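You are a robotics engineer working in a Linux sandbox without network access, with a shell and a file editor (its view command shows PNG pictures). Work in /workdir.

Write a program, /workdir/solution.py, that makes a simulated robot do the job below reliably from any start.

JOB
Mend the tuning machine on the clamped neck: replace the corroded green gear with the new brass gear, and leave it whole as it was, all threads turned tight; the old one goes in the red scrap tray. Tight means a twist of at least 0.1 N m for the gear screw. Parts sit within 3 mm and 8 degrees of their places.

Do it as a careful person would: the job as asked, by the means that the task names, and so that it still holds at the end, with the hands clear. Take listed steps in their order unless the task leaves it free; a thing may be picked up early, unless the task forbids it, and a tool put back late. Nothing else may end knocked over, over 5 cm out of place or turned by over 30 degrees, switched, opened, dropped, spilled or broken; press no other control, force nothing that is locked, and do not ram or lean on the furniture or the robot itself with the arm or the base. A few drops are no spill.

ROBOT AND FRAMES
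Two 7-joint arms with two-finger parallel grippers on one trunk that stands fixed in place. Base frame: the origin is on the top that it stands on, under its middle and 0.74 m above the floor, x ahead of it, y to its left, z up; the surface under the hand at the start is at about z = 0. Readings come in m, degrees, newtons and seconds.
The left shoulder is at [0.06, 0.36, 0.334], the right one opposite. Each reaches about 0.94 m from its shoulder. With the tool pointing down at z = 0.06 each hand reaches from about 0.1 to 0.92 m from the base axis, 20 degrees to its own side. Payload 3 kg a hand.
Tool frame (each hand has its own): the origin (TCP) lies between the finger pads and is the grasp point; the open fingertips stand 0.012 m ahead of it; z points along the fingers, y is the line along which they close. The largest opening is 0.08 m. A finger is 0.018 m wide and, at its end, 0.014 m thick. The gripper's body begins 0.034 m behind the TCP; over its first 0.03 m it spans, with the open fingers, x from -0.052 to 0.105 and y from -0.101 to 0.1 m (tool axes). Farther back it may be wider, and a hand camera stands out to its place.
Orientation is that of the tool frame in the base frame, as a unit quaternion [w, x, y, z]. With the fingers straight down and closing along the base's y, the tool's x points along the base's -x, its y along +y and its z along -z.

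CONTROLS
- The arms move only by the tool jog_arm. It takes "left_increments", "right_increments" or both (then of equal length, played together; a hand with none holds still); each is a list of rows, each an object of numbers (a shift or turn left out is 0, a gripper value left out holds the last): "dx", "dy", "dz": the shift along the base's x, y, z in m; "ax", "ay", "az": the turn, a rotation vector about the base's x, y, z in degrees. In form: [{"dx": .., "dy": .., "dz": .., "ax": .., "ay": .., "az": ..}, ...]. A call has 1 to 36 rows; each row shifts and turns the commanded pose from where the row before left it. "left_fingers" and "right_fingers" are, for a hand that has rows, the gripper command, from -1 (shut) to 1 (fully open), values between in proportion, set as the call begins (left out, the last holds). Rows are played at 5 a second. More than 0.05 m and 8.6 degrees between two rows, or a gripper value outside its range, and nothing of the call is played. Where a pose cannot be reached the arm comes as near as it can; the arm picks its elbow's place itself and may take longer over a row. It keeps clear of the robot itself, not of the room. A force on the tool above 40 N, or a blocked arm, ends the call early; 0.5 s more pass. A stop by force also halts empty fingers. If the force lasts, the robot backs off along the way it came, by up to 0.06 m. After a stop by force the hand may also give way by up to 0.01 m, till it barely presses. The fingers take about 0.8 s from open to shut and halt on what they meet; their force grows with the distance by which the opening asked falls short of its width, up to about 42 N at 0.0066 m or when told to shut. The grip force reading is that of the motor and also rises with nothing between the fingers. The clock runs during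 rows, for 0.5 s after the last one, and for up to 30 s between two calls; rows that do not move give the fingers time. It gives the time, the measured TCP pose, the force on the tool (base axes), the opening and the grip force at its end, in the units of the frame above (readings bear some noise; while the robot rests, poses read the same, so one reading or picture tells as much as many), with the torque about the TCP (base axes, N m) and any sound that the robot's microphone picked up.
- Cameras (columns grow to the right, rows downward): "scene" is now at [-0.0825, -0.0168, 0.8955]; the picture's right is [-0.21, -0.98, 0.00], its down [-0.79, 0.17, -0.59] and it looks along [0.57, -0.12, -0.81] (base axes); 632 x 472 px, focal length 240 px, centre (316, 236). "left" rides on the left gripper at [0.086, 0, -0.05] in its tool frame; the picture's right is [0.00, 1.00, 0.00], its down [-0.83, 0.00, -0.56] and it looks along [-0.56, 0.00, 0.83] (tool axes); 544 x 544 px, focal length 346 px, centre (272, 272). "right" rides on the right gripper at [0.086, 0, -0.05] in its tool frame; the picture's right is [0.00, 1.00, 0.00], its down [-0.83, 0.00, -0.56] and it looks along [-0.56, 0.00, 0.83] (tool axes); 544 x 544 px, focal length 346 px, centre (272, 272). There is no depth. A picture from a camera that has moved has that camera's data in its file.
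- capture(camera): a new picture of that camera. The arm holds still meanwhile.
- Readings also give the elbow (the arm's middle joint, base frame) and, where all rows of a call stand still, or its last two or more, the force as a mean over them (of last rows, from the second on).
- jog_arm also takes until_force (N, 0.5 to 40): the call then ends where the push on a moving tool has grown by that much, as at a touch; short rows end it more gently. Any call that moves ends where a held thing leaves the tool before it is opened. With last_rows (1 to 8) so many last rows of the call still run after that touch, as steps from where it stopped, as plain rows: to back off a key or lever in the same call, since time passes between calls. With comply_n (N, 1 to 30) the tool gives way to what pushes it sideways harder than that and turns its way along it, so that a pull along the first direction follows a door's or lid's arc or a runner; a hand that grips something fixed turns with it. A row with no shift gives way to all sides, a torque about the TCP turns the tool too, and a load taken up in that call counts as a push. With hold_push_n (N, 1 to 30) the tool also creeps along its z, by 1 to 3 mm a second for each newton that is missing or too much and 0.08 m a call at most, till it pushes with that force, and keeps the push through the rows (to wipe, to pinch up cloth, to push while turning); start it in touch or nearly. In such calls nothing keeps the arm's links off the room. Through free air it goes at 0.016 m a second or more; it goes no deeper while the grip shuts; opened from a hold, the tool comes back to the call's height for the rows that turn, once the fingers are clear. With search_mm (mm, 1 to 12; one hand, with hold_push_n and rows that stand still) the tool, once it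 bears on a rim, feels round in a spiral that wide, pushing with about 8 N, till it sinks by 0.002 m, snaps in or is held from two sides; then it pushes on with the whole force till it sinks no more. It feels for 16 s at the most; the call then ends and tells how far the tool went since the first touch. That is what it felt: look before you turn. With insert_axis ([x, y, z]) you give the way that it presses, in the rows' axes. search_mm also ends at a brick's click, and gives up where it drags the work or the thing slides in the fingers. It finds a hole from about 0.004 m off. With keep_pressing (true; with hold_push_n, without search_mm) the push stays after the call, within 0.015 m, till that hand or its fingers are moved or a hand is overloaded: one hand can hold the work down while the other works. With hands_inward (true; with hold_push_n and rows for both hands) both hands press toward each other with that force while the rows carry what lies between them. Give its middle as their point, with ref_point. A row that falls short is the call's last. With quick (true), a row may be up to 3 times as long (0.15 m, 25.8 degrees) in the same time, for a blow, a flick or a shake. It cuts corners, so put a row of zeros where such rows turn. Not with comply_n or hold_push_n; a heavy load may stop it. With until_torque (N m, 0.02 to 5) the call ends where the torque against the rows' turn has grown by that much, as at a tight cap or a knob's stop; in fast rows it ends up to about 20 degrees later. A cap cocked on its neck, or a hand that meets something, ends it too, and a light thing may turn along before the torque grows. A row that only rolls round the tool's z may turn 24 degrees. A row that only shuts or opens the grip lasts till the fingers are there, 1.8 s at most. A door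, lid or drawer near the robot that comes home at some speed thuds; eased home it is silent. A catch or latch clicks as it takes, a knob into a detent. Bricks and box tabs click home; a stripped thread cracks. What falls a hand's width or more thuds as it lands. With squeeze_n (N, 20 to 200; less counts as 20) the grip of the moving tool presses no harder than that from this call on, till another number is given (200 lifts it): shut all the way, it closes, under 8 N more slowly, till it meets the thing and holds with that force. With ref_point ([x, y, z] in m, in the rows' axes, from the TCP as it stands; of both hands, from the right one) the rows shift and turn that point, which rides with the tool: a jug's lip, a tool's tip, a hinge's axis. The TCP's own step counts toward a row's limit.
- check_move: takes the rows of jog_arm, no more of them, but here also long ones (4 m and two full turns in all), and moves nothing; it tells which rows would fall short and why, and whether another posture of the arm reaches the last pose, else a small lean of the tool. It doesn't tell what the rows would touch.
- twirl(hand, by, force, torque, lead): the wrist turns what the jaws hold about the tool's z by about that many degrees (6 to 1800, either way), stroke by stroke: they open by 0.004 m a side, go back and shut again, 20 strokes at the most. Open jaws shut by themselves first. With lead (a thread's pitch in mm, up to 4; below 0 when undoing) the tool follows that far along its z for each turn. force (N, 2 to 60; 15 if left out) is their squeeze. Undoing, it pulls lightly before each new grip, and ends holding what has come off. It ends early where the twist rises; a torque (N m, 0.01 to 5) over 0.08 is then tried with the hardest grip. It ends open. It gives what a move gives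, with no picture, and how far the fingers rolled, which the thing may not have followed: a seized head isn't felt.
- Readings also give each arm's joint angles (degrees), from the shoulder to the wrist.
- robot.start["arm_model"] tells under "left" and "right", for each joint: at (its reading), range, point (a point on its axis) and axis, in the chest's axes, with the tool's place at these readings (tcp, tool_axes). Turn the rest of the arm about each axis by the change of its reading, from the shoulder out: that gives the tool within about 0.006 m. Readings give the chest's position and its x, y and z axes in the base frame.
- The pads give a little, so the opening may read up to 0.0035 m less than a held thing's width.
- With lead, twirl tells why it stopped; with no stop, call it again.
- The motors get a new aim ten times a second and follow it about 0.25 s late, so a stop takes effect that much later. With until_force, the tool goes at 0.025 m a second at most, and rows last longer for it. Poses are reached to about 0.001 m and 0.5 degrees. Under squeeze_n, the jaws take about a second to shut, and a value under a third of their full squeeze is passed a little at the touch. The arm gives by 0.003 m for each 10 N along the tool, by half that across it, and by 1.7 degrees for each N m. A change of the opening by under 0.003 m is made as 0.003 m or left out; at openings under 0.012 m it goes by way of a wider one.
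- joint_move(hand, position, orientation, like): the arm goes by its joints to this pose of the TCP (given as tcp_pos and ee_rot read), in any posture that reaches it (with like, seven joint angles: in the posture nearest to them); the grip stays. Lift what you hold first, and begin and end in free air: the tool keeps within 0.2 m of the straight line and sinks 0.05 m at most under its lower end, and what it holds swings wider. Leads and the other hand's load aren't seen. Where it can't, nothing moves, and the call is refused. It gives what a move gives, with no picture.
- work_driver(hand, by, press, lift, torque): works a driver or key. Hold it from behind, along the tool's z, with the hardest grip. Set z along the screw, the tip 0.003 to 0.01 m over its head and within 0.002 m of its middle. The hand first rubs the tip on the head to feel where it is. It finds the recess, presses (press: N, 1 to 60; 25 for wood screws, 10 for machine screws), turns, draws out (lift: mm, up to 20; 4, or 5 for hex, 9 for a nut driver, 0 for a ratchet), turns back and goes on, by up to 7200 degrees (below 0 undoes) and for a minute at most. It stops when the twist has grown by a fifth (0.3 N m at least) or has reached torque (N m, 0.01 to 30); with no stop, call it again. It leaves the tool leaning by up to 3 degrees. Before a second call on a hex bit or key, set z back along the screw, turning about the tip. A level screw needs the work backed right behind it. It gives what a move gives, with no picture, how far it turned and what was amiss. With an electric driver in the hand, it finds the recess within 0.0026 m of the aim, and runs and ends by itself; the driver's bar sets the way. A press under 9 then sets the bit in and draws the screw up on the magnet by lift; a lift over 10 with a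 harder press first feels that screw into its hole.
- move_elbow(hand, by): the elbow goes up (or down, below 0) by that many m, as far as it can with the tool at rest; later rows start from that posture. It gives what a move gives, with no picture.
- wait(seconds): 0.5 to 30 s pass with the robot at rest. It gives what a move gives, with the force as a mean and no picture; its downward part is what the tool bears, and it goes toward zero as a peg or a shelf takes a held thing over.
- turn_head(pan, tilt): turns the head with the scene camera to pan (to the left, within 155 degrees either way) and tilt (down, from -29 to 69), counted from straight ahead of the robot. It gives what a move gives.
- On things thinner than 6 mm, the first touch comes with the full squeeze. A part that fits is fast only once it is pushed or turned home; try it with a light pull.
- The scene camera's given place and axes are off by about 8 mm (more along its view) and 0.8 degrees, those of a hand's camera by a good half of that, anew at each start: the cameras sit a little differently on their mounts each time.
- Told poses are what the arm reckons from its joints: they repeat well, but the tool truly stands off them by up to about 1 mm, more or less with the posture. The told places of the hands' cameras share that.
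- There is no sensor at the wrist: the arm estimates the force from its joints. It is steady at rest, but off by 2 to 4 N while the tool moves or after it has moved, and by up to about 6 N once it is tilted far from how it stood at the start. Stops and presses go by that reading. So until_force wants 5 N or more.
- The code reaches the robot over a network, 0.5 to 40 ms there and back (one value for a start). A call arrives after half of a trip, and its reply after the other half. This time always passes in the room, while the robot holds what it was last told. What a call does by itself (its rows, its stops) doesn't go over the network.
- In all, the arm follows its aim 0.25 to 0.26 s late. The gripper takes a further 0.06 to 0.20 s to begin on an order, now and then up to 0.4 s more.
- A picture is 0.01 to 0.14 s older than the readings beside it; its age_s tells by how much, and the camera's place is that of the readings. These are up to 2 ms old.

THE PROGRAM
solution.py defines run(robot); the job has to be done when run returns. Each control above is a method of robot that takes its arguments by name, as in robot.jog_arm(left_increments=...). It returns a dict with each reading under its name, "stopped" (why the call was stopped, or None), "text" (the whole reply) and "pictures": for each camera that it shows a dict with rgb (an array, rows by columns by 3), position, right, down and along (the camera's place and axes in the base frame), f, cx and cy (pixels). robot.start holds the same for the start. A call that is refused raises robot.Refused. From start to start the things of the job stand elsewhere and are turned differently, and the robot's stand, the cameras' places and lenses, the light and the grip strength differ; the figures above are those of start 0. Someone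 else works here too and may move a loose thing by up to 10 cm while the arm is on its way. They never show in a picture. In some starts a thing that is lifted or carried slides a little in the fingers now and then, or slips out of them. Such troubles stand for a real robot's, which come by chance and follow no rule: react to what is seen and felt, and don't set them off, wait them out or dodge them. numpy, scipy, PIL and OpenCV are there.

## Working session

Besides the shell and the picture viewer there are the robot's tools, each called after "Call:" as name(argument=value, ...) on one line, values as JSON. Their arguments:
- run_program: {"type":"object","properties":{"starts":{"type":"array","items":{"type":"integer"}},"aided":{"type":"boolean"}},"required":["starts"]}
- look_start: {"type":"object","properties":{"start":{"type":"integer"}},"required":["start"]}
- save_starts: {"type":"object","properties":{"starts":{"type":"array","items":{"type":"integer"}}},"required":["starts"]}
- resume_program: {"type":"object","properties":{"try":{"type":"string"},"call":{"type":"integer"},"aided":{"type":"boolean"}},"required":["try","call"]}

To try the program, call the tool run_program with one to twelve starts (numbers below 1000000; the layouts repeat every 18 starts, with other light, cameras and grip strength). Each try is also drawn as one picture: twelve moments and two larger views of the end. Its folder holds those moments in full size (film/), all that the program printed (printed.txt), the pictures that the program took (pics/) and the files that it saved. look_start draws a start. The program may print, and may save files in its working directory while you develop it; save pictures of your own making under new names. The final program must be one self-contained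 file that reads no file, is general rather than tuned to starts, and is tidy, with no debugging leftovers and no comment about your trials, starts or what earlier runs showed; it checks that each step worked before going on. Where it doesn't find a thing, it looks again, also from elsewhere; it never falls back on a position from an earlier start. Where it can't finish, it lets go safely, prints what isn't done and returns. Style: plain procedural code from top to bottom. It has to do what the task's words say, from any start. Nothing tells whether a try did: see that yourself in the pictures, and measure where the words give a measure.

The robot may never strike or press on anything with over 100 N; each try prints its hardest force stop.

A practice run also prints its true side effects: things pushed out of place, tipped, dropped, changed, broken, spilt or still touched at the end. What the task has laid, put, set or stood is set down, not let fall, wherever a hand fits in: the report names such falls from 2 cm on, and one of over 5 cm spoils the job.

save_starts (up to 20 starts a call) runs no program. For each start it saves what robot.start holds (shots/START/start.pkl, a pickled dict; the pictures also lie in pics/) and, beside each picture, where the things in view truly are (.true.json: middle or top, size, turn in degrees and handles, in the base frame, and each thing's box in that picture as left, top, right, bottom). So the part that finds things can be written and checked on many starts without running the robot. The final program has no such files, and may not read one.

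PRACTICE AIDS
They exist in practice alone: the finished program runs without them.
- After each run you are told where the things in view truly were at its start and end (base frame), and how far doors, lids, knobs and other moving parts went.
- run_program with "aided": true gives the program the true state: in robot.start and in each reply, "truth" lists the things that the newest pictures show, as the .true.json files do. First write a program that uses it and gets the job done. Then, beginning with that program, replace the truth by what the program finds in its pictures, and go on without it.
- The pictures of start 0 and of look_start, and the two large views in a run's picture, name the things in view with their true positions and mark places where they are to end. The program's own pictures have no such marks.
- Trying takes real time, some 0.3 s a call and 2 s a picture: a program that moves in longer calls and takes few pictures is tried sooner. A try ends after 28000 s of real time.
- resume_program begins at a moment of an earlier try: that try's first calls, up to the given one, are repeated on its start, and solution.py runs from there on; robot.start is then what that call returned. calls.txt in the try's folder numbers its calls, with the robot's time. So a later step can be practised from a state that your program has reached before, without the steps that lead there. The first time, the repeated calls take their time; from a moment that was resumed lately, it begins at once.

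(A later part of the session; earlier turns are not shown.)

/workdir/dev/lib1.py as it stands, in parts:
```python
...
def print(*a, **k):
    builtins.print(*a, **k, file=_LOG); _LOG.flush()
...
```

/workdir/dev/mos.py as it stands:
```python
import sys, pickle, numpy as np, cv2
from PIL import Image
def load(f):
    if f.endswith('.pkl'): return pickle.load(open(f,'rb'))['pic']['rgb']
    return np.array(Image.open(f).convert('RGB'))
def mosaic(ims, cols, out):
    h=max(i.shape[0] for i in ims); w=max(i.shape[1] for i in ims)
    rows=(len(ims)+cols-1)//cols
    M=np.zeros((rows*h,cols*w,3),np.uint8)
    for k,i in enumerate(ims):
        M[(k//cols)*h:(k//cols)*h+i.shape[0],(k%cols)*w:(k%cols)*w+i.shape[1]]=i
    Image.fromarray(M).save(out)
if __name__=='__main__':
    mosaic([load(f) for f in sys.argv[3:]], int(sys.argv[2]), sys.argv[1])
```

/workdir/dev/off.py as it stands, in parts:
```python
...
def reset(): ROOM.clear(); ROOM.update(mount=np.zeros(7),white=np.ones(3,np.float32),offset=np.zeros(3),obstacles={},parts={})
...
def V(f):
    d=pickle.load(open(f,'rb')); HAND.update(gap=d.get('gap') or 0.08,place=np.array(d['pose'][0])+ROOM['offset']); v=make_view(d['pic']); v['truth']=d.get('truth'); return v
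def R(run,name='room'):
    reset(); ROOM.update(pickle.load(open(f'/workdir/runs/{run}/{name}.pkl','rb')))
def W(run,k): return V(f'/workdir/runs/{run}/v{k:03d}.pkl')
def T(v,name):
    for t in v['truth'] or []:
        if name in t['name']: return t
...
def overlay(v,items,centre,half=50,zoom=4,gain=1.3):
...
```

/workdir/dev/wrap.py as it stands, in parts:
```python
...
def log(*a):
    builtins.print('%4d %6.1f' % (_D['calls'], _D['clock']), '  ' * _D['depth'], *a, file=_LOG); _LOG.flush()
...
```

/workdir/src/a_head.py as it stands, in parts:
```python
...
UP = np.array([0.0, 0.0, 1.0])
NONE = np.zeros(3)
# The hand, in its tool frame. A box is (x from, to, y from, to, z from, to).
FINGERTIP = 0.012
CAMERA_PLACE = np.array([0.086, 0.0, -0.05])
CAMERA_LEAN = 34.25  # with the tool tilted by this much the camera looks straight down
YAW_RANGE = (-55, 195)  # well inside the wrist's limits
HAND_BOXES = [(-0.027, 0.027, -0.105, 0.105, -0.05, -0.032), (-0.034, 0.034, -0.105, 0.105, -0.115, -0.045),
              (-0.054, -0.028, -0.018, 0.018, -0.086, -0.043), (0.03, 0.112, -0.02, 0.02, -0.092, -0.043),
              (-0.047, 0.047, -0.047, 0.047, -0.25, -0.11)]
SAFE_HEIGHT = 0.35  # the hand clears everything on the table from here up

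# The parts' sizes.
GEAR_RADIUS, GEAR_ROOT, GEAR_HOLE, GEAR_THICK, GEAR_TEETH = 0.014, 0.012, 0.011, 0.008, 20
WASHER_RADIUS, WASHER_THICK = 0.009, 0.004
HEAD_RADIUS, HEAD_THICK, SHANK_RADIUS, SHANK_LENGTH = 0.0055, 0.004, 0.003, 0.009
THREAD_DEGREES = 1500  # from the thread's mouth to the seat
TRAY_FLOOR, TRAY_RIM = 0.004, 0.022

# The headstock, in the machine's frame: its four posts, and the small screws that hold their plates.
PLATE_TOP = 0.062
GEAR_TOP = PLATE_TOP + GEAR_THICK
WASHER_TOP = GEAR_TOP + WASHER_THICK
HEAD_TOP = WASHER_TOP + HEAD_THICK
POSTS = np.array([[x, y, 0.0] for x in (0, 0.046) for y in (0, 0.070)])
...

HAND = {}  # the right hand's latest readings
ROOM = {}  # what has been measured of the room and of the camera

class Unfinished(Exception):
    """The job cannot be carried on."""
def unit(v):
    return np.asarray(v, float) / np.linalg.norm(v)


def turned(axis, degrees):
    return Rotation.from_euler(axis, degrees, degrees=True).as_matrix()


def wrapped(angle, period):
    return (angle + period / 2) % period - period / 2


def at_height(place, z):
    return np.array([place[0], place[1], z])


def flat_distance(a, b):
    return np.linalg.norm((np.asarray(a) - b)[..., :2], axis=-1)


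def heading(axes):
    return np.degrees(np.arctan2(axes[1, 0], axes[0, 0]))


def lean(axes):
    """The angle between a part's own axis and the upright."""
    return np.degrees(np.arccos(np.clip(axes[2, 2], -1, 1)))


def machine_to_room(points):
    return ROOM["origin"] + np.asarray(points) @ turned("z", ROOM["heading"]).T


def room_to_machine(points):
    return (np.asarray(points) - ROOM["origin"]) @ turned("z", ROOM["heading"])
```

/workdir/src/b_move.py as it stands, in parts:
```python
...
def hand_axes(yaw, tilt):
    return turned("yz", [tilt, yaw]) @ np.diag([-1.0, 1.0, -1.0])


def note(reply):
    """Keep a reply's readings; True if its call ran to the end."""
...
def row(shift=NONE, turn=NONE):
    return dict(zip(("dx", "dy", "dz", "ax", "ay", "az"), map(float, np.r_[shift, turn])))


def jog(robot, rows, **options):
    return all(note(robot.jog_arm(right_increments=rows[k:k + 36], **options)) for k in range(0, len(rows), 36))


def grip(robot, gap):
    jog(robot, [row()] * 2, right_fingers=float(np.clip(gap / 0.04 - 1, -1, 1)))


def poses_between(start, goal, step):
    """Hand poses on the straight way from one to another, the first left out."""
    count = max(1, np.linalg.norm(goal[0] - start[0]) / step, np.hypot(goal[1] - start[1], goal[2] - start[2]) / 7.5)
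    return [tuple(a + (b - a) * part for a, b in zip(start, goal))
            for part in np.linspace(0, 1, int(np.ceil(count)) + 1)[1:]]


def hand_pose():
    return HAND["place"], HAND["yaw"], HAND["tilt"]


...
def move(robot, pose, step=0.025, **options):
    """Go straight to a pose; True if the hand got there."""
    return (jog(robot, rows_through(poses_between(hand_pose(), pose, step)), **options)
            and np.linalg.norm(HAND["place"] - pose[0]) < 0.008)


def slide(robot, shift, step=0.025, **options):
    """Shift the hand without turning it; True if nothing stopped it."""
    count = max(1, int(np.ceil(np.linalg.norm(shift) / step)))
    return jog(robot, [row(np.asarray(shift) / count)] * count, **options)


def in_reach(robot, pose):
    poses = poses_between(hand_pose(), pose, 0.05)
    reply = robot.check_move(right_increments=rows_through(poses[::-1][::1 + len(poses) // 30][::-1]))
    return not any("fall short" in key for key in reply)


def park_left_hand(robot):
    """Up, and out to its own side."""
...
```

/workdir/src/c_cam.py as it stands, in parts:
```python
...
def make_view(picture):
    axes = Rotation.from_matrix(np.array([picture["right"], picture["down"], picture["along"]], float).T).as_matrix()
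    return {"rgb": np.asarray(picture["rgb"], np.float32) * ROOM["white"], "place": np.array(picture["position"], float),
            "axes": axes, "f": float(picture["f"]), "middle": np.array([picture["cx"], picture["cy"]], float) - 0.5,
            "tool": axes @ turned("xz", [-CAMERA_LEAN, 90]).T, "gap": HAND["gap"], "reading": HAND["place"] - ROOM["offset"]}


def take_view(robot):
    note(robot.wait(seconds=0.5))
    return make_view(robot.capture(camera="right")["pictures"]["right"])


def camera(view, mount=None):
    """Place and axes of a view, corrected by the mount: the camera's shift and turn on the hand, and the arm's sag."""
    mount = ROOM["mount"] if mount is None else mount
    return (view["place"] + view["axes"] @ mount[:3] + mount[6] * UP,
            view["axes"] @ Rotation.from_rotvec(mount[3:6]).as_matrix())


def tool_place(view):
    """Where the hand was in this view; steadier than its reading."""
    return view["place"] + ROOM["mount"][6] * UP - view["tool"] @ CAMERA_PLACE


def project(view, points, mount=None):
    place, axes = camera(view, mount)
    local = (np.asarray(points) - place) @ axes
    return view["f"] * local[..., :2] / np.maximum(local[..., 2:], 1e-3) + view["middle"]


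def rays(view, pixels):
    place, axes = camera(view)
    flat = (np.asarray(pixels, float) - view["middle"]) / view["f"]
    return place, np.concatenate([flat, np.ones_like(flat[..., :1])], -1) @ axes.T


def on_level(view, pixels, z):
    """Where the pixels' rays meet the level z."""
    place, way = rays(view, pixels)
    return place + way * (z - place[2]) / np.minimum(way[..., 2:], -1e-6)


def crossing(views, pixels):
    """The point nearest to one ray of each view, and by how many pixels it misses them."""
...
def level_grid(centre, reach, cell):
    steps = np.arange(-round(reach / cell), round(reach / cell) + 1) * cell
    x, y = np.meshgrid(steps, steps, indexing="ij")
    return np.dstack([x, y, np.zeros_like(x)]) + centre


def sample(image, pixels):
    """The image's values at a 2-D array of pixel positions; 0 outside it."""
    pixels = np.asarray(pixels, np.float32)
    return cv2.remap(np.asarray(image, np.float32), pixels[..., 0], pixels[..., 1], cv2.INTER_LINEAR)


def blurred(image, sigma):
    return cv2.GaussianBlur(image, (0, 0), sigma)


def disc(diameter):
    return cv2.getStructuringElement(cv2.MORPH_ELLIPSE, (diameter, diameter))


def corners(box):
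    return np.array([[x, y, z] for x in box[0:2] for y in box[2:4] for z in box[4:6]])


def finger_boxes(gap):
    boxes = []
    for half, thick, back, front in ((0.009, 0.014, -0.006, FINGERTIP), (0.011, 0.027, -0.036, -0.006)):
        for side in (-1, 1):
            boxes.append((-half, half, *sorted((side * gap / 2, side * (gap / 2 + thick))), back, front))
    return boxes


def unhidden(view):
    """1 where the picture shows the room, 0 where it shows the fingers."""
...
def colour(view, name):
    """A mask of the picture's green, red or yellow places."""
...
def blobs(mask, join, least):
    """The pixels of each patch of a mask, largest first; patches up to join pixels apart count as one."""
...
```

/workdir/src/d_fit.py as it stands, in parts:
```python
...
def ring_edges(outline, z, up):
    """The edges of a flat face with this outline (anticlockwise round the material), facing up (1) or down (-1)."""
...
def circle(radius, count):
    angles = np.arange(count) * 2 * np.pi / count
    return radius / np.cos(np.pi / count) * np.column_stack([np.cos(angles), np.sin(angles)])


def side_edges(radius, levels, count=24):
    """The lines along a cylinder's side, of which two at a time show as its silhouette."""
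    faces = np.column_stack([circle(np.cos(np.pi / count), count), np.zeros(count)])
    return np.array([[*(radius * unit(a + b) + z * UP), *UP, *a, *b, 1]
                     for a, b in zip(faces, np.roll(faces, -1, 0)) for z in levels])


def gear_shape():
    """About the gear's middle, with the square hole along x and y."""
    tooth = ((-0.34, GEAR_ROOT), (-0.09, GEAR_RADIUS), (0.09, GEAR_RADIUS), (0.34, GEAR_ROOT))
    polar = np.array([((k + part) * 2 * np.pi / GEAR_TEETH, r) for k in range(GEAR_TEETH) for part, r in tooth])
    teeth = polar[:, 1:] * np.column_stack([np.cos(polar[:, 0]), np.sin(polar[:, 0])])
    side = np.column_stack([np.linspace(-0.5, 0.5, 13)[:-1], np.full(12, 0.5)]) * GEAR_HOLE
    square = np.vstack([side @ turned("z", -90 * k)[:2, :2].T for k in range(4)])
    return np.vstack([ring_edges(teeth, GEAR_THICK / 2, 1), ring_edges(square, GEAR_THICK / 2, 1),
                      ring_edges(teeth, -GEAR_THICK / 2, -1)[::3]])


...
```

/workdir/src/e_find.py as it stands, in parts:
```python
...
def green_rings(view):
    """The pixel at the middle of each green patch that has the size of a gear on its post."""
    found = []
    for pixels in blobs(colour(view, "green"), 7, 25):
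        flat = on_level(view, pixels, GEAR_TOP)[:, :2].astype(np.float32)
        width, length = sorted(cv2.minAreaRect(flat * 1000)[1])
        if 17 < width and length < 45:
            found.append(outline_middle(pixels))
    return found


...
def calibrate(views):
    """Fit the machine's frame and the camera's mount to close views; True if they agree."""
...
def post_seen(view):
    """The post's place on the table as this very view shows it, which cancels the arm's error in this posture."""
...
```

View /tmp/m1.png

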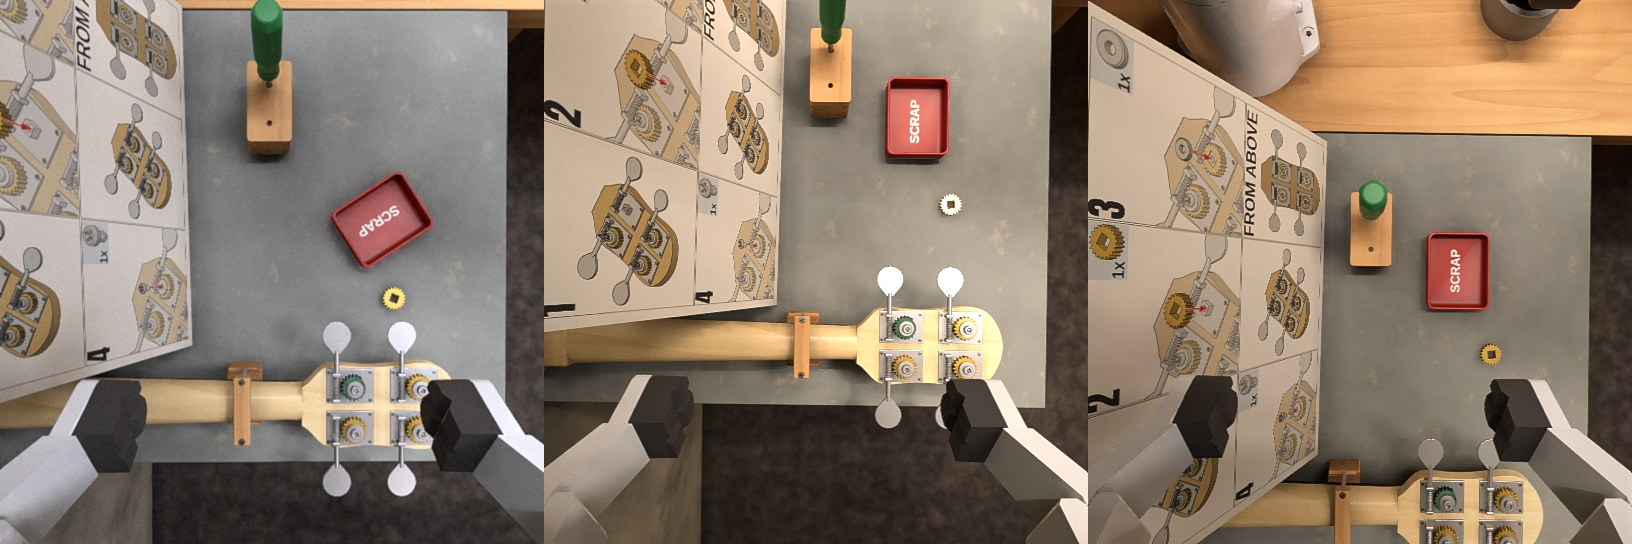

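```bash
cd /workdir; cat > /tmp/t4.py <<'E'
exec(open('/workdir/dev/off.py').read())
for f in sorted(glob.glob('runs/018_*/v001.pkl'))+sorted(glob.glob('runs/017_*/s0.pkl')):
    reset(); v=V(f); G=np.array(T(v,'corroded')['centre'])
    m=np.median(v['rgb'][60:360,150:400].reshape(-1,3),0); rgb=v['rgb']*(m.mean()/m).astype(np.float32)
    r,g,b=np.moveaxis(blurred(rgb,0.8),2,0); a=(g-r)/(g+r+20); c=(g-b)/(g+b+20)
    q=np.round(project(v,G)).astype(int); w=np.s_[q[1]-20:q[1]+20,q[0]-20:q[0]+20]
    o=np.argsort(-a[w].ravel())[:200]
    bg=a.copy(); bg[w]=0; bg[cv2.dilate((c>0.12).astype(np.uint8),disc(9))>0]=0; bg[g<45]=0
    print(f[5:18],m,'gear a',np.round(a[w].ravel()[o[[0,50,100,199]]],3),'c',np.round(np.percentile(c[w].ravel()[o],[10,50,90]),3),'bg',np.round(np.percentile(bg,[99,99.9,99.99]),3))
E
python /tmp/t4.py
```

```text
018_start0/v0 [145. 137. 123.] gear a [0.174 0.15  0.126 0.09 ] c [0.05  0.067 0.082] bg [0.025 0.028 0.028]
018_start1/v0 [119. 117. 112.] gear a [0.182 0.149 0.13  0.091] c [0.042 0.062 0.079] bg [0.019 0.023 0.029]
018_start13/v [139. 135. 126.] gear a [0.152 0.139 0.112 0.07 ] c [0.024 0.048 0.065] bg [0.013 0.014 0.016]
018_start14/v [163. 147. 128.] gear a [0.169 0.148 0.12  0.073] c [0.033 0.061 0.077] bg [0.04 0.05 0.05]
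018_start17/v [153. 150. 135.] gear a [0.184 0.151 0.132 0.084] c [0.045 0.066 0.086] bg [0.014 0.015 0.016]
018_start5/v0 [120. 114. 100.] gear a [0.179 0.151 0.125 0.075] c [0.038 0.067 0.089] bg [0.015 0.018 0.02 ]
018_start6/v0 [135. 135. 126.] gear a [0.176 0.151 0.14  0.108] c [0.054 0.067 0.076] bg [0.017 0.02  0.023]
018_start9/v0 [128. 125. 123.] gear a [0.189 0.16  0.139 0.071] c [0.023 0.057 0.073] bg [0.017 0.02  0.025]
017_start0/s0 [147. 139. 125.] gear a [0.177 0.158 0.142 0.101] c [0.061 0.077 0.089] bg [0.025 0.027 0.028]
017_start10/s [121. 121. 121.] gear a [0.215 0.17  0.155 0.109] c [0.046 0.068 0.078] bg [0.018 0.022 0.026]
017_start11/s [144. 138. 122.] gear a [0.183 0.155 0.142 0.087] c [0.048 0.065 0.084] bg [0.018 0.021 0.021]
017_start12/s [148. 140. 126.] gear a [0.173 0.157 0.141 0.094] c [0.038 0.061 0.073] bg [0.022 0.027 0.027]
017_start13/s [164. 158. 148.] gear a [0.166 0.152 0.135 0.088] c [0.037 0.059 0.069] bg [0.018 0.019 0.02 ]
017_start15/s [142. 133. 117.] gear a [0.186 0.158 0.141 0.097] c [0.039 0.061 0.082] bg [0.02  0.032 0.034]
017_start16/s [142. 131. 109.] gear a [0.176 0.159 0.143 0.096] c [0.054 0.073 0.09 ] bg [0.023 0.039 0.041]
017_start2/s0 [159. 145. 130.] gear a [0.175 0.158 0.142 0.097] c [0.046 0.067 0.08 ] bg [0.041 0.046 0.048]
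017_start3/s0 [113. 111. 105.] gear a [0.188 0.16  0.147 0.098] c [0.048 0.066 0.078] bg [0.015 0.017 0.018]
017_start6/s0 [129. 129. 121.] gear a [0.185 0.161 0.151 0.124] c [0.065 0.076 0.089] bg [0.017 0.02  0.025]
017_start8/s0 [151. 145. 124.] gear a [0.18  0.157 0.139 0.094] c [0.048 0.066 0.087] bg [0.016 0.02  0.02 ]
017_start9/s0 [123. 120. 118.] gear a [0.191 0.165 0.15  0.095] c [0.041 0.062 0.077] bg [0.018 0.021 0.024]
```

```bash
cd /workdir; sed -i 's/(over(green, red) > 0.08) \& (over(green, blue) > 0.015)/(over(green, red) > 0.065) \& (over(green, blue) > 0.005)/' src/c_cam.py; sed -i 's/if 17 < width and length < 45:/if 12 < width and 18 < length < 45:/' src/e_find.py
cat > /tmp/t5.py <<'E'
exec(open('/workdir/dev/off.py').read())
for f in sorted(glob.glob('runs/018_*/v001.pkl'))+sorted(glob.glob('runs/017_*/s0.pkl')):
    reset(); v=V(f); G=np.array(T(v,'corroded')['centre'])
    m=np.median(v['rgb'][60:360,150:400].reshape(-1,3),0); v['rgb']*=(m.mean()/m).astype(np.float32)
    print([np.round((on_level(v,p,0.068)-G)[:2]*1e3).astype(int).tolist() for p in green_rings(v)],end=' ')
print()
def high_points(views):
    details=[]
    for view in views:
        levels=np.log(view['rgb'].mean(2)+20)
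        details.append(np.dstack([blurred(levels,1.2)-blurred(levels,4),unhidden(view)]))
    pixels=np.dstack(np.meshgrid(*[np.arange(0,n,2) for n in views[0]['rgb'].shape[1::-1]]))
    place,way=rays(views[0],pixels)
    own=sample(details[0],pixels); power=blurred(own[...,0]**2,3)
    nearness=np.linspace(1/(place[2]+0.01),1/(place[2]-0.3),90); heights=place[2]-1/nearness
    scores=[]
    for z in heights:
        points=place+way*(z-place[2])/way[...,2:]; sc=[]
        for view,d in zip(views[1:],details[1:]):
            other=sample(d,project(view,points))
            sc.append(2*blurred(own[...,0]*other[...,0],3)/(power+blurred(other[...,0]**2,3)+1e-4)*other[...,1]*own[...,1])
        scores.append(np.min(sc,0))
    scores=np.array(scores); k=scores.argmax(0); best=scores.max(0)
    far=np.abs(np.arange(len(heights))[:,None,None]-k)>4
    second=(scores*far).max(0)
    sure=(best>0.75)&(second<best-0.15)&(np.abs(own[...,0])>0.02)
    return place+way*(heights[k][...,None]-place[2])/way[...,2:],sure
ims=[]
for s in (0,1,5,6,13,14):
    run=f'018_start{s}'; R(run); t0=time.time(); P=[]
    for c in (2,5):
        vs=[W(run,c+k) for k in range(3)]
        pts,sure=high_points(vs); P.append(pts[sure])
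        if s in (0,14):
            im=cv2.applyColorMap((np.clip(pts[...,2]/0.29,0,1)*255).astype(np.uint8),cv2.COLORMAP_JET)[...,::-1].copy(); im[~sure]=vs[0]['rgb'][::2,::2].mean(2)[~sure][:,None]*0.5; ims.append(cv2.resize(im,(400,400),interpolation=cv2.INTER_NEAREST))
    P=np.vstack(P)-ROOM['origin']; P=P[P[:,2]>0.03]; P=P[np.argsort(P[:,2])]
    im=np.zeros((400,400,3),np.uint8); ij=np.clip(((P[:,:2]+[0.6,0.5])/0.002).astype(int),0,399)
    im[ij[:,0],ij[:,1]]=cv2.applyColorMap((np.clip(P[:,2:]/0.29,0,1)*255).astype(np.uint8),cv2.COLORMAP_JET)[:,0,::-1]; ims.append(cv2.dilate(im,disc(2))); print(len(P),time.time()-t0)
mosaic(ims,4,'/tmp/m1.png')
E
python /tmp/t5.py
```

```text
[[-2, -2]] [[-4, 2]] [[3, 0]] [[-2, -3]] [[1, -4]] [[-3, -3]] [[-3, -3]] [[-7, 1]] [[-2, -1]] [[0, 6]] [[-5, -1]] [[1, -4]] [[2, 0]] [[-2, -1]] [[5, 2]] [[4, -5]] [[1, 3]] [[-338, -98], [-3, -3]] [[-1, -1]] [[-7, 2]] 
25025 1.4668331146240234
25755 1.553191900253296
25919 1.4408464431762695
22109 1.443246603012085
25670 1.5293407440185547
26255 1.4812445640563965
```

View /tmp/m1.png

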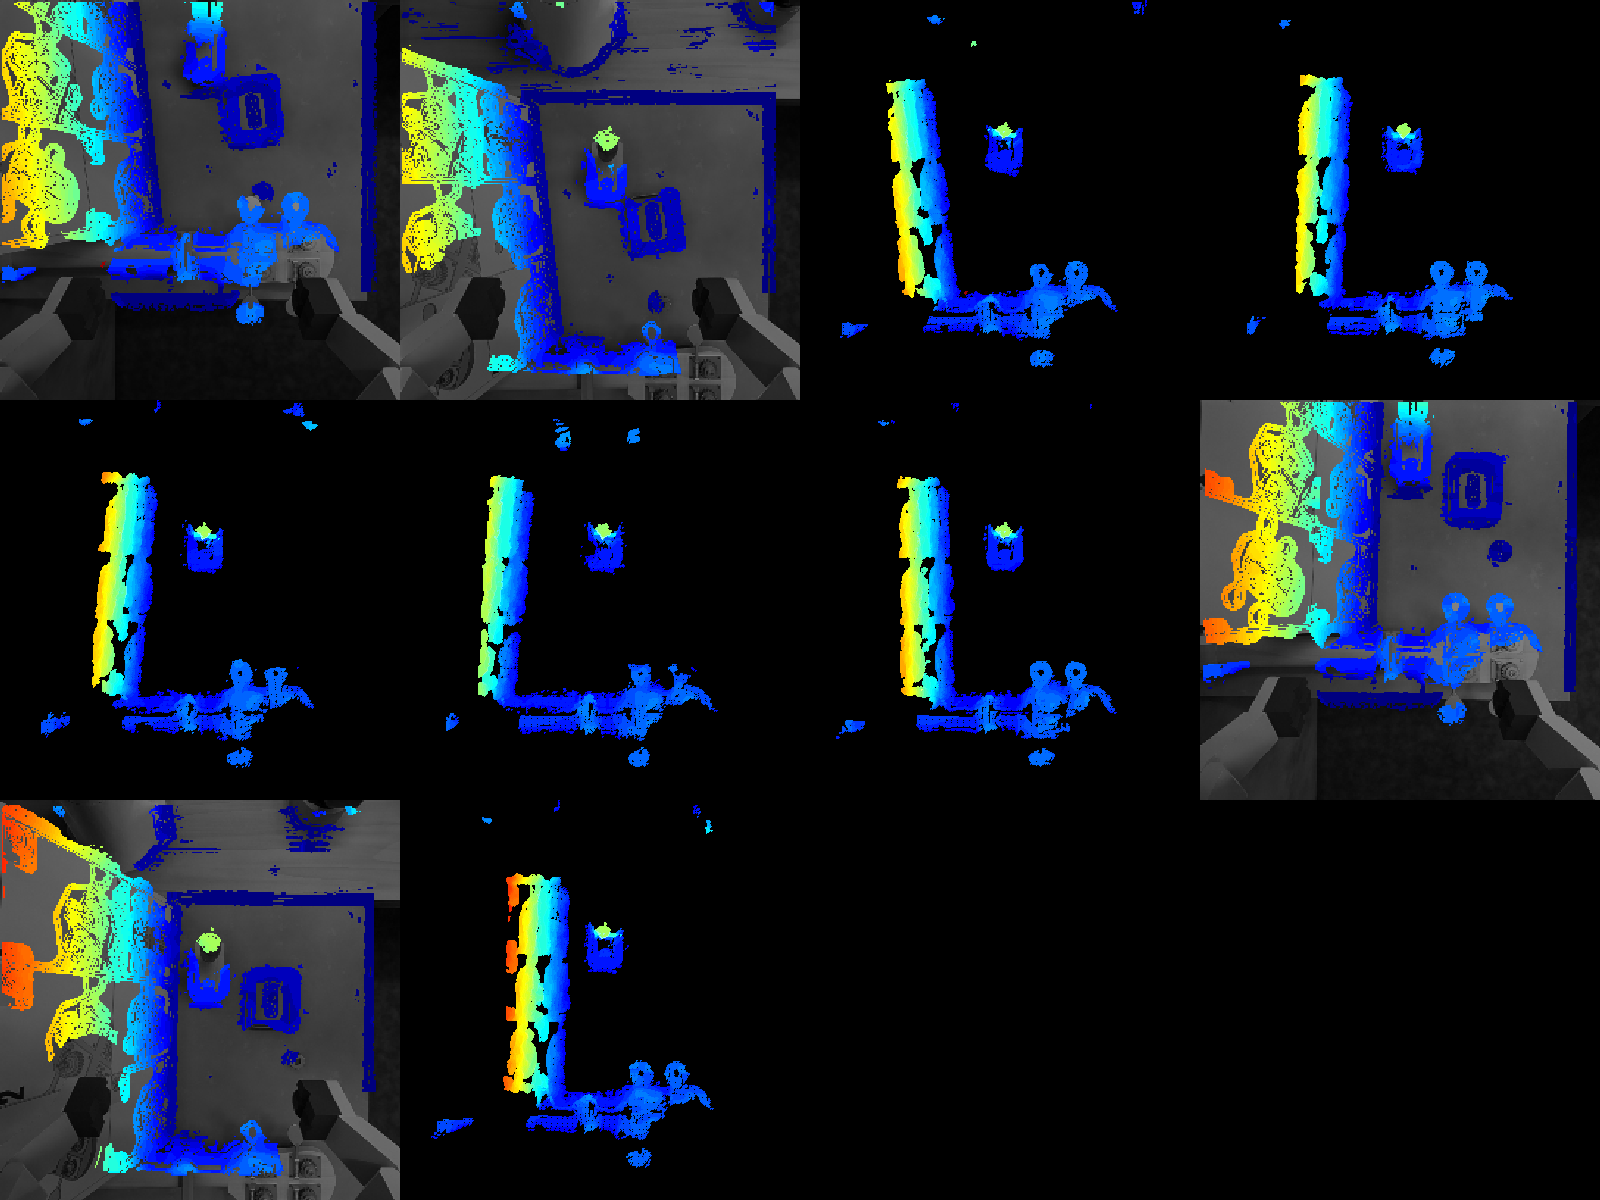

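```bash
cd /workdir; python - <<'E'
s=open('/workdir/src/a_head.py').read()
s=s.replace('''
HAND = {}''','''MACHINE_BOXES = [(-0.022, 0.068, -0.052, 0.113, 0.04, PLATE_TOP),  # the headstock
                 (0, 0.046, -0.16, -0.05, 0.02, 0.066), (-0.018, 0.062, -0.142, -0.098, 0, 0.076),  # neck and clamp
                 *[(-0.016, 0.062, y - 0.022, y - 0.0135, PLATE_TOP, 0.071) for y in (0, 0.070)],  # the worms
                 *[(-0.04, 0.086, y - 0.02, y - 0.016, 0.064, 0.069) for y in (0, 0.070)]]  # their shafts
KEYS = np.array([[x, y - 0.018, 0.067] for x in (-0.055, 0.101) for y in (0, 0.070)])
KEY_RADIUS, KEY_THICK = 0.0155, 0.006

HAND = {}''')
s=s.replace("TRAY_FLOOR, TRAY_RIM = 0.004, 0.022\n","""TRAY_FLOOR, TRAY_RIM = 0.004, 0.022
SIZES = {"old gear": (GEAR_RADIUS, GEAR_THICK), "new gear": (GEAR_RADIUS, GEAR_THICK),
         "washer": (WASHER_RADIUS, WASHER_THICK)}
""")
open('/workdir/src/a_head.py','w').write(s)

s=open('/workdir/src/d_fit.py').read()
a=s.index('def gear_shape')
s=s[:a]+'''def cylinder_edges(radius, bottom, top, count):
    return np.vstack([ring_edges(circle(radius, count), top, 1), ring_edges(circle(radius, count * 2 // 3), bottom, -1),
                      side_edges(radius, np.linspace(bottom, top, 4)[1:3])])


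def gear_shape(with_teeth):
    """About the gear's middle, with the square hole along x and y."""
    tooth = ((-0.34, GEAR_ROOT), (-0.09, GEAR_RADIUS), (0.09, GEAR_RADIUS), (0.34, GEAR_ROOT))
    polar = np.array([((k + part) * 2 * np.pi / GEAR_TEETH, r) for k in range(GEAR_TEETH) for part, r in tooth])
    rim = polar[:, 1:] * np.column_stack([np.cos(polar[:, 0]), np.sin(polar[:, 0])])
    side = np.column_stack([np.linspace(-0.5, 0.5, 11)[:-1], np.full(10, 0.5)]) * GEAR_HOLE
    square = np.vstack([side @ turned("z", -90 * k)[:2, :2].T for k in range(4)])
    return np.vstack([ring_edges(rim if with_teeth else circle((GEAR_ROOT + GEAR_RADIUS) / 2, 48), GEAR_THICK / 2, 1),
                      ring_edges(square, GEAR_THICK / 2, 1)])


# The washer and the screw's head lie about their middles; their upper edges are bevelled.
GEAR, BLURRED_GEAR = gear_shape(True), gear_shape(False)
WASHER = cylinder_edges(WASHER_RADIUS - 0.0002, -0.0015, 0.0012, 48)
HEAD = cylinder_edges(HEAD_RADIUS - 0.0002, -0.0015, 0.0013, 36)
SCREW = np.vstack([HEAD, side_edges(SHANK_RADIUS, -HEAD_THICK / 2 - np.linspace(0.001, 0.005, 6))])


def edge_image(view, blur):
    """For each pixel the colour gradients' products xx, xy and yy, and whether it shows the room."""
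    if ("edges", blur) not in view:
        levels = blurred(np.log(view["rgb"] + 20), blur)
        x, y = (cv2.Sobel(levels, cv2.CV_32F, *order, scale=blur / 6.4) for order in ((1, 0), (0, 1)))
        view["edges", blur] = np.dstack([(x * x).mean(2), (x * y).mean(2), (y * y).mean(2), unhidden(view)])
    return view["edges", blur]


def edge_scores(shape, views, places, axes, blur=0):
    """For each of many poses, how well the shape's visible edges lie on edges of the pictures (0 to about 1)."""
    def carried(columns):
        return shape[:, columns:columns + 3] @ np.swapaxes(axes, -1, -2)

    points = places[:, None] + carried(0)
    along, one, other = carried(3), carried(6), carried(9)
    total, count = 0, 0
    for view in views:
        sight = camera(view)[0] - points
        first, second = (sight * one).sum(-1) > 0, (sight * other).sum(-1) > 0
        pixels = project(view, points)
        way = project(view, points + 1e-4 * along) - pixels
        x, y = np.moveaxis(way / (np.linalg.norm(way, axis=-1, keepdims=True) + 1e-9), -1, 0)
        image = edge_image(view, max(0.8, round(2 * blur * view["f"] / np.linalg.norm(sight[0, 0])) / 2))
        xx, xy, yy, shown = np.moveaxis(sample(image, pixels), -1, 0)
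        lengthwise = np.maximum(xx * x * x + 2 * xy * x * y + yy * y * y, 0)
        contrast = np.sqrt(np.maximum(xx + yy - lengthwise, 0)) - np.sqrt(lengthwise)
        visible = np.where(shape[:, 12] > 0, first != second, first | second)
        total = total + (visible * shown * contrast / (np.abs(contrast) + 0.04)).sum(1)
        count = count + (visible * (0.3 + 0.7 * shown)).sum(1)
    return total / (count + 1e-9)


def fit_shape(shape, views, pose, shift, turn, blur=0):
    """The best pose within these shifts along and turns about the pose's own axes, and its score."""
    random = np.random.default_rng(0)
    span = np.r_[shift, np.radians(turn)]
    best = np.zeros((1, 6))
    for narrowing, count in ((1, 900), (0.4, 400), (0.25, 300), (0.15, 200), (0.08, 200), (0.04, 200)):
        moves = best[np.arange(count) % len(best)] + random.uniform(-1, 1, (count, 6)) * span * narrowing
        moves = np.vstack([best, np.clip(moves, -span, span)])
        places = pose[0] + moves[:, :3] @ pose[1].T
        axes = pose[1] @ Rotation.from_rotvec(moves[:, 3:]).as_matrix()
        scores = edge_scores(shape, views, places, axes, blur)
        order = np.argsort(-scores)
        best = moves[order[:8 if narrowing > 0.3 else 2]]
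    return (places[order[0]], axes[order[0]]), scores[order[0]]


def fit_part(name, views, pose, shift, turn):
    """Like fit_shape, first in blurred pictures and then in sharp ones."""
    rough, sharp = (WASHER, WASHER) if name == "washer" else (BLURRED_GEAR, GEAR)
    pose, _ = fit_shape(rough, views, pose, shift, turn, blur=0.001)
    return fit_shape(sharp, views, pose, np.minimum(shift, (0.001, 0.001, 0.0015)), np.minimum(turn, 7))

'''
open('/workdir/src/d_fit.py','w').write(s)
E
cat > src/f_room.py <<'E'

# ------------------------------------------------------- keeping clear of things
# An obstacle is an array of small balls, a row for each: its middle and its radius.

def as_balls(points, radius):
    return np.column_stack([points, np.full(len(points), radius)])


def box_points(box):
    """Points on a box's faces."""
    steps = [np.linspace(low, high, 2 + int((high - low) / 0.005)) for low, high in zip(box[::2], box[1::2])]
    points = np.stack(np.meshgrid(*steps), -1).reshape(-1, 3)
    return points[(np.isclose(points, box[::2]) | np.isclose(points, box[1::2])).any(1)]


def disc_points(middle, radius, thick):
    rings = np.vstack([circle(radius, 24), circle(radius / 2, 8)])
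    return np.array([middle + [x, y, z] for x, y in rings for z in (-thick / 2, thick / 2)])


def machine_points():
    points = [box_points(box) for box in MACHINE_BOXES] + [disc_points(key, KEY_RADIUS, KEY_THICK) for key in KEYS]
    for post in POSTS[1:]:
        for radius, thick, top in ((GEAR_RADIUS, GEAR_THICK, GEAR_TOP), (WASHER_RADIUS, WASHER_THICK, WASHER_TOP),
                                   (HEAD_RADIUS, HEAD_THICK, HEAD_TOP)):
            points.append(disc_points(post + (top - thick / 2) * UP, radius, thick))
    return machine_to_room(np.vstack(points + [disc_points((PLATE_TOP + GEAR_THICK / 2) * UP, 0.005, GEAR_THICK)]))


def stereo_points(views):
    """Points on whatever shows a pattern in the first view, by trying each height against the other views."""
    details = []
    for view in views:
        levels = np.log(view["rgb"].mean(2) + 20)
        details.append(np.dstack([blurred(levels, 1.2) - blurred(levels, 4), unhidden(view)]))
    pixels = np.dstack(np.meshgrid(*[np.arange(0, count, 2) for count in views[0]["rgb"].shape[1::-1]]))
    own, shown = np.moveaxis(sample(details[0], pixels), -1, 0)
    top = camera(views[0])[0][2]
    heights = top - 1 / np.linspace(1 / (top + 0.01), 1 / (top - 0.3), 90)
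    scores = np.ones((len(heights), *own.shape), np.float32)
    for k, z in enumerate(heights):
        for view, detail in zip(views[1:], details[1:]):
            other, also_shown = np.moveaxis(sample(detail, project(view, on_level(views[0], pixels, z))), -1, 0)
            alike = 2 * blurred(own * other, 3) / (blurred(own * own + other * other, 3) + 1e-4)
            scores[k] = np.minimum(scores[k], alike * shown * also_shown)
    best, level = scores.max(0), scores.argmax(0)
    rival = (scores * (np.abs(np.arange(len(heights))[:, None, None] - level) > 4)).max(0)
    sure = (best > 0.75) & (rival < best - 0.15) & (np.abs(own) > 0.02)
    return on_level(views[0], pixels[sure], heights[level[sure], None])


def map_obstacles(view_sets):
    """The machine from its known shape, and all other tall things from the pictures."""
    points = np.vstack([stereo_points(views) for views in view_sets])
    x, y, z = room_to_machine(points).T
    points = points[(z > 0.035) & ~((x > -0.1) & (y > -0.16) & (z < 0.1))]
    cells, counts = np.unique(np.round(points / 0.008), axis=0, return_counts=True)
    ROOM["obstacles"].update(machine=as_balls(machine_points(), 0.001), tall=as_balls(cells[counts >= 3] * 0.008, 0.007))


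def forearm_points(place, axes):
    """Points inside the wrist and the forearm, which leave the hand's axis toward the elbow."""
    top = place - 0.21 * axes[:, 2]
    elbow = SHOULDER + 0.3 * UP + 0.3 * (top - SHOULDER) * [1, 1, 0]
    side = unit(np.cross(axes[:, 2], elbow - top))
    wrist = top + 0.088 * np.cross(side, axes[:, 2])
    return np.array([wrist + along * unit(elbow - wrist) + aside * side for along in (0, 0.07, 0.14)
                     for aside in (-0.06, 0, 0.06)])


def clearance(pose, gap, floor=0.0):
    """The least room round the hand in this pose. The fingers alone may come near the level floor."""
    place, axes = pose[0], hand_axes(*pose[1:])
    balls = np.vstack(list(ROOM["obstacles"].values()))
    balls = balls[(balls[:, 2] > floor) & (flat_distance(balls[:, :3], place) < 0.35)]
    local, boxes = (balls[:, :3] - place) @ axes, np.array(HAND_BOXES + finger_boxes(gap))[:, None]
    to_hand = np.linalg.norm(np.maximum(np.maximum(boxes[..., ::2] - local, local - boxes[..., 1::2]), 0), axis=-1)
    to_arm = np.linalg.norm(forearm_points(place, axes)[:, None] - balls[:, :3], axis=-1) - FOREARM_RADIUS
    lowest = place[2] + min((corners(box) @ axes[2]).min() for box in HAND_BOXES)
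    return np.min(np.minimum(to_hand.min(0), to_arm.min(0)) - balls[:, 3], initial=lowest - floor - 0.002)


def travel(robot, goal):
    """Go to a pose in free air: up, across at the lowest level that is clear, and down."""
    def lifted(pose):
        return (at_height(pose[0], max(level, pose[0][2])), *pose[1:])

    start = hand_pose()
    for level in np.arange(min(start[0][2], goal[0][2]), SAFE_HEIGHT + 0.01, 0.01).tolist() or [SAFE_HEIGHT]:
        if all(clearance(pose, HAND["gap"]) > TRAVEL_MARGIN
               for pose in [lifted(start)] + poses_between(lifted(start), lifted(goal), 0.012)):
            break
    return ((level <= start[0][2] or move(robot, lifted(start))) and move(robot, lifted(goal))
            and (level <= goal[0][2] or move(robot, goal, 0.005, until_force=10)))


def look(robot, target, distance, yaw=0, tilt=CAMERA_LEAN):
    """A view of the target from this distance, or from farther back where the hand needs the room."""
    axes = hand_axes(yaw, tilt)
    for distance in np.arange(distance, distance + 0.3, 0.01):
        pose = (target - axes @ (CAMERA_PLACE + distance * turned("y", -CAMERA_LEAN)[:, 2]), yaw, tilt)
        if clearance(pose, HAND["gap"]) > TRAVEL_MARGIN:
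            break
    travel(robot, pose)
    return take_view(robot)


def way_in(pose, gap, floor):
    """A place from which the hand can come straight to this pose, itself open to above; None if there is none."""
    back = -hand_axes(*pose[1:])[:, 2]
    sideways = turned("z", pose[1])[:, 0] * np.copysign(1, pose[2] or -1)
    for way in (0.035 * UP, 0.045 * back, 0.045 * sideways + 0.012 * UP):
        path = [way * part for part in np.linspace(0, 1, 8)] + [way + z * UP for z in np.arange(0.01, 0.15, 0.01)]
        if all(clearance((pose[0] + shift, *pose[1:]), gap, floor) >= 0 for shift in path):
            return pose[0] + way
    return None


# --------------------------------------------------------- surveying the work place

def find_green_gears(robot):
    """Yield each place where something like the green gear is seen from high over the table."""
    for x, y in ((0.5, -0.14), (0.5, 0.08), (0.5, -0.36), (0.68, -0.14), (0.32, -0.14)):
        view = look(robot, np.array([x, y, 0]), SURVEY_HEIGHT)
        grey = np.median(view["rgb"][60:360, 150:400].reshape(-1, 3), 0)
        ROOM["white"] = ROOM["white"] * grey.mean() / grey
        view["rgb"] *= grey.mean() / grey
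        for pixel in sorted(green_rings(view), key=lambda pixel: np.linalg.norm(pixel - view["middle"])):
            yield on_level(view, pixel, GEAR_TOP)


def stereo_views(robot, middle):
    return [look(robot, ROOM["origin"] + middle + shift, SURVEY_HEIGHT) for shift in (NONE, [0, -0.04, 0], [-0.04, 0, 0])]


def stands_on_post(views):
    """Whether these views agree on a green ring at the height of a gear on its post."""
    nearest = []
    for view in views:
        expected = project(view, ROOM["origin"] + GEAR_TOP * UP)
        nearest += sorted(green_rings(view), key=lambda pixel: np.linalg.norm(pixel - expected))[:1]
    if len(nearest) < len(views):
        return False
    place, miss = crossing(views, nearest)
    return miss < 4 and abs(place[2] - GEAR_TOP) < 0.04 and flat_distance(place, ROOM["origin"]) < 0.03


def survey(robot):
    """Find the machine, map what stands round it and calibrate the camera on it."""
    park_left_hand(robot)
    grip(robot, WIDE_OPEN)
    for place in find_green_gears(robot):
        move(robot, (at_height(HAND["place"], max(HAND["place"][2], SAFE_HEIGHT)), HAND["yaw"], HAND["tilt"]))
        ROOM.update(origin=at_height(place, 0), heading=0.0, mount=np.zeros(7))
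        near = stereo_views(robot, [-0.06, -0.11, 0])
        if not stands_on_post(near):
            continue
        far = stereo_views(robot, [-0.26, -0.14, 0])
        map_obstacles([near, far])
        top = ROOM["origin"] + GEAR_TOP * UP
        views = [look(robot, top, distance, yaw, tilt) for distance, yaw, tilt in
                 ((0.15, 0, CAMERA_LEAN), (0.16, -30, 0), (0.2, 20, 0), (0.16, 60, 0), (0.15, 90, CAMERA_LEAN),
                  (0.16, 110, 0), (0.2, 150, 0), (0.16, 185, 0))]
        if calibrate(views):
            map_obstacles([near, far])
            return
    raise Unfinished("no green gear was found on a headstock")

E
cat > src/g_parts.py <<'E'

# ------------------------------------------------------------ finding the parts

def round_spots(view, radius, z):
    """The places on a level where the picture best shows a circle of this radius, with their scores."""
    cell = 0.0007
    grid = level_grid(on_level(view, view["middle"], z), 0.2, cell)
    pixels = project(view, grid)
    levels = blurred(np.log(sample(view["rgb"], pixels) + 20), 1.4)
    x, y = (cv2.Sobel(levels, cv2.CV_32F, *order, scale=1 / 8) for order in ((0, 1), (1, 0)))
    weight = cv2.erode(sample(unhidden(view), pixels), disc(7)) / ((x * x + y * y).mean(2) + 0.02 ** 2)
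    offsets = level_grid(NONE, radius + 2 * cell, cell)
    ring = np.exp(-((np.linalg.norm(offsets, axis=2) - radius) / cell) ** 2)
    doubled = 2 * np.arctan2(offsets[..., 1], offsets[..., 0])
    scores = (cv2.filter2D((x * x - y * y).mean(2) * weight, -1, ring * np.cos(doubled))
              + cv2.filter2D((2 * x * y).mean(2) * weight, -1, ring * np.sin(doubled))) / ring.sum()
    peaks = (scores == cv2.dilate(scores, disc(15))) & (scores > 0.2)
    return list(zip(scores[peaks], grid[peaks]))


def greenness(views, pose):
    """The green share of a gear's upper face."""
    face = pose[0] + np.column_stack([circle(0.0105, 24), np.full(24, GEAR_THICK / 2)]) @ pose[1].T
    return max(sample(colour(view, "green"), project(view, face[None])).mean() for view in views)


def on_other_post(place):
    return place[2] > 0.05 and flat_distance(POSTS[1:], room_to_machine(place)).min() < 0.004


def part_in_views(name, views):
    """The part's pose, on the table or up on the headstock, or None if these views do not show it."""
    radius, thick = SIZES[name]
    ring = ring_edges(circle(radius - 0.0007, 40), 0, 1)
    tops = []
    for view in views:
        for level in (0.002 + thick, PLATE_TOP + 0.004 + thick):
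            for _, spot in sorted(round_spots(view, radius - 0.0007, level), key=lambda found: -found[0])[:10]:
                places = on_level(view, project(view, spot), level + np.linspace(-0.008, 0.016, 25)[:, None])
                scores = edge_scores(ring, views, places, np.tile(np.eye(3), (len(places), 1, 1)), blur=0.001)
                tops.append((scores.max(), places[scores.argmax()]))
    tried, best = [], (None, LEAST_SCORE[name])
    for _, top in sorted(tops, key=lambda found: -found[0]):
        if len(tried) == 4 or on_other_post(top) or any(np.linalg.norm(top - other) < 0.008 for other in tried):
            continue
        tried.append(top)
        pose = (top - thick / 2 * UP, np.eye(3))
        if name != "washer" and (greenness(views, pose) > 0.3) != (name == "old gear"):
            continue
        spin = 0 if name == "washer" else 45
        pose, score = fit_part(name, views, pose, (0.002, 0.002, 0.004), (0, 0, spin))
        leaning, leaning_score = fit_part(name, views, pose, (0.002, 0.002, 0.005), (35, 35, spin / 2))
        if leaning_score > score + 0.04 and lean(leaning[1]) > 8:
            pose, score = leaning, leaning_score
        if score > best[1] and not on_other_post(pose[0]):
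            best = pose, score
    return best[0]


def keep_part(name, pose):
    radius, thick = SIZES[name]
    ROOM["places"][name] = pose[0]
    ROOM["obstacles"][name] = as_balls(np.vstack([disc_points(pose[0], radius, thick), pose[0] + 0.011 * UP]), 0.001)


def search_views(robot, near):
    """Yield pairs of views: of the place near, then of the table, the headstock and what lies under its keys."""
    grip(robot, WIDE_OPEN)
    stations = [] if near is None else [(near, 0.17, CAMERA_LEAN)]
    stations += [(machine_to_room([x, y, 0]), distance, tilt) for x, y, distance, tilt in
                 ((-0.15, 0, 0.25, CAMERA_LEAN), (-0.04, 0.02, 0.17, -10), (-0.01, 0.02, 0.25, CAMERA_LEAN),
                  (-0.2, 0.1, 0.25, CAMERA_LEAN), (-0.2, -0.08, 0.25, CAMERA_LEAN), (-0.03, -0.07, 0.17, -10),
                  (-0.03, 0.12, 0.17, 0), (-0.32, 0.03, 0.25, CAMERA_LEAN))]
    for target, distance, tilt in stations:
        sides = sorted((-0.03, 0.03), key=lambda y: abs(target[1] + y - HAND["place"][1]))
        yield [look(robot, target + [0, y, 0], distance, 0, tilt) for y in sides]


def locate(robot, name):
    """The part's pose and the views that show it; it is sought first where it was last."""
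    for views in search_views(robot, ROOM["places"].get(name)):
        pose = part_in_views(name, views)
        if pose is not None:
            keep_part(name, pose)
            return pose, views
    raise Unfinished(f"the {name} is nowhere to be seen")


def tray_in_view(view):
    """Keep the tray's middle, axes and half sizes if this view shows it whole enough."""
    for pixels in blobs(colour(view, "red"), 9, 500)[:3]:
        middle, size, angle = cv2.minAreaRect(on_level(view, pixels, TRAY_RIM - 0.002)[:, :2].astype(np.float32) * 1000)
        if 70 < min(size) < 92 and 90 < max(size) < 114:
            middle, axes, (x, y) = np.r_[middle, 0] / 1000, turned("z", angle), np.array(size) / 2000 - 0.002
            walls = box_points((-x, x, -y, y, 0, TRAY_RIM - 0.002))
            walls = walls[np.isclose(np.abs(walls[:, :2]), (x, y)).any(1)]
            ROOM["tray"] = middle, axes, np.array([x, y])
            ROOM["obstacles"]["tray"] = as_balls(middle + walls @ axes.T, 0.004)
            return True
    return False


def find_tray(robot):
    """Look down on the work place; the view also tells where the table is."""
    grip(robot, WIDE_OPEN)
    for x, y in ((-0.15, 0), (-0.08, 0.05), (-0.25, 0.05), (-0.15, -0.1), (-0.15, 0.15)):
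        view = look(robot, machine_to_room([x, y, 0]), 0.32)
        if tray_in_view(view):
            return view
    raise Unfinished("the red tray is nowhere to be seen")


def depth_in_tray(place):
    """How far inside the tray's walls a place lies; below 0 outside."""
    middle, axes, half = ROOM["tray"]
    return (half - np.abs((place - middle) @ axes)[..., :2]).min(-1)


def free_spots(view):
    """Places on the open table, away from its edges and from all things, the nearest to the post first."""
    spots = level_grid(machine_to_room([-0.17, 0, 0]), 0.16, 0.01).reshape(-1, 3)
    around = spots[:, None] + np.column_stack([circle(0.06, 12), np.zeros(12)])
    grey = blurred(view["rgb"].mean(2), 2)
    spots = spots[sample(grey, project(view, around)).min(1) > 0.4 * np.median(grey[60:360, 150:400])]
    balls = np.vstack(list(ROOM["obstacles"].values()))
    room = np.array([flat_distance(balls, np.r_[spot, 0]).min() for spot in spots])
    cost = flat_distance(spots, ROOM["origin"]) + 4 * np.maximum(0.06 - room, 0)
    return [spots[k] for k in np.argsort(cost) if room[k] > 0.03 and depth_in_tray(spots[k]) < 0]

E
cat > src/h_carry.py <<'E'

# ---------------------------------------------------------- picking and placing
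# A plan is the hand's pose at the part, the place from which it comes in, and the jaws' opening.

def plan_hand(robot, name, bottom, yaws, tilts):
    """A plan for jaws round a part that rests on the place bottom, with the first of the tilts that fits; or None."""
    radius, thick = SIZES[name]
    floor = bottom[2] + 0.001
    for tilt in tilts:
        rise = thick / 6 + FINGERTIP * np.cos(np.radians(tilt)) + FINGER_HALF_WIDTH * abs(np.sin(np.radians(tilt)))
        options = []
        for yaw in yaws:
            for gap in (2 * radius + 0.009, 2 * radius + 0.004):
                pose = (bottom + rise * UP, yaw, tilt)
                room = clearance(pose, gap, floor)
                if room >= 0:
                    options.append((min(room, 0.008) + 0.1 * gap - 1e-5 * abs(yaw - 70), pose, gap))
        for _, pose, gap in sorted(options, key=lambda option: -option[0])[:6]:
            hover = way_in(pose, gap, floor)
            if hover is not None and in_reach(robot, pose):
                return pose, hover, gap
    return None


def yaws_from(yaw, period):
    return np.arange(YAW_RANGE[0] + (yaw - YAW_RANGE[0]) % period, YAW_RANGE[1], period)


def plan_grasp(robot, name, pose, square=False):
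    """A plan to grip a part by its rim; with square, upright and along the sides of a gear's hole."""
    radius, thick = SIZES[name]
    ROOM["obstacles"].pop(name, None)
    bottom = pose[0] - thick / 2 * UP
    bottom[2] = max(bottom[2], 0)
    if square:
        return plan_hand(robot, name, bottom, yaws_from(heading(pose[1]), 90), (0,))
    if lean(pose[1]) > 10:  # only its level diameter offers upright faces
        level = np.degrees(np.arctan2(pose[1][1, 2], pose[1][0, 2]))
        yaws = np.concatenate([yaws_from(level + aside, 180) for aside in (0, -15, 15)])
        return plan_hand(robot, name, bottom, yaws, TILTS) or plan_hand(robot, name, bottom, yaws_from(0, 10), TILTS)
    return plan_hand(robot, name, bottom, yaws_from(ROOM["heading"], 10), TILTS)


def holding(name):
    return 2 * SIZES[name][0] - 0.006 < HAND["gap"] < 2 * SIZES[name][0] + 0.002


def take_hold(robot, name, part, plan):
    """Come in, make sure that the part still lies there, and shut the jaws on it."""
    (place, yaw, tilt), hover, gap = plan
    grip(robot, gap)
    if not travel(robot, (hover, yaw, tilt)):
        return False
    view = take_view(robot)
    seen, score = fit_part(name, [view], part, (0.003, 0.003, 0), (0, 0, 0 if name == "washer" else 6))
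    if score < LEAST_SCORE[name]:
        return False
    way = place - hover
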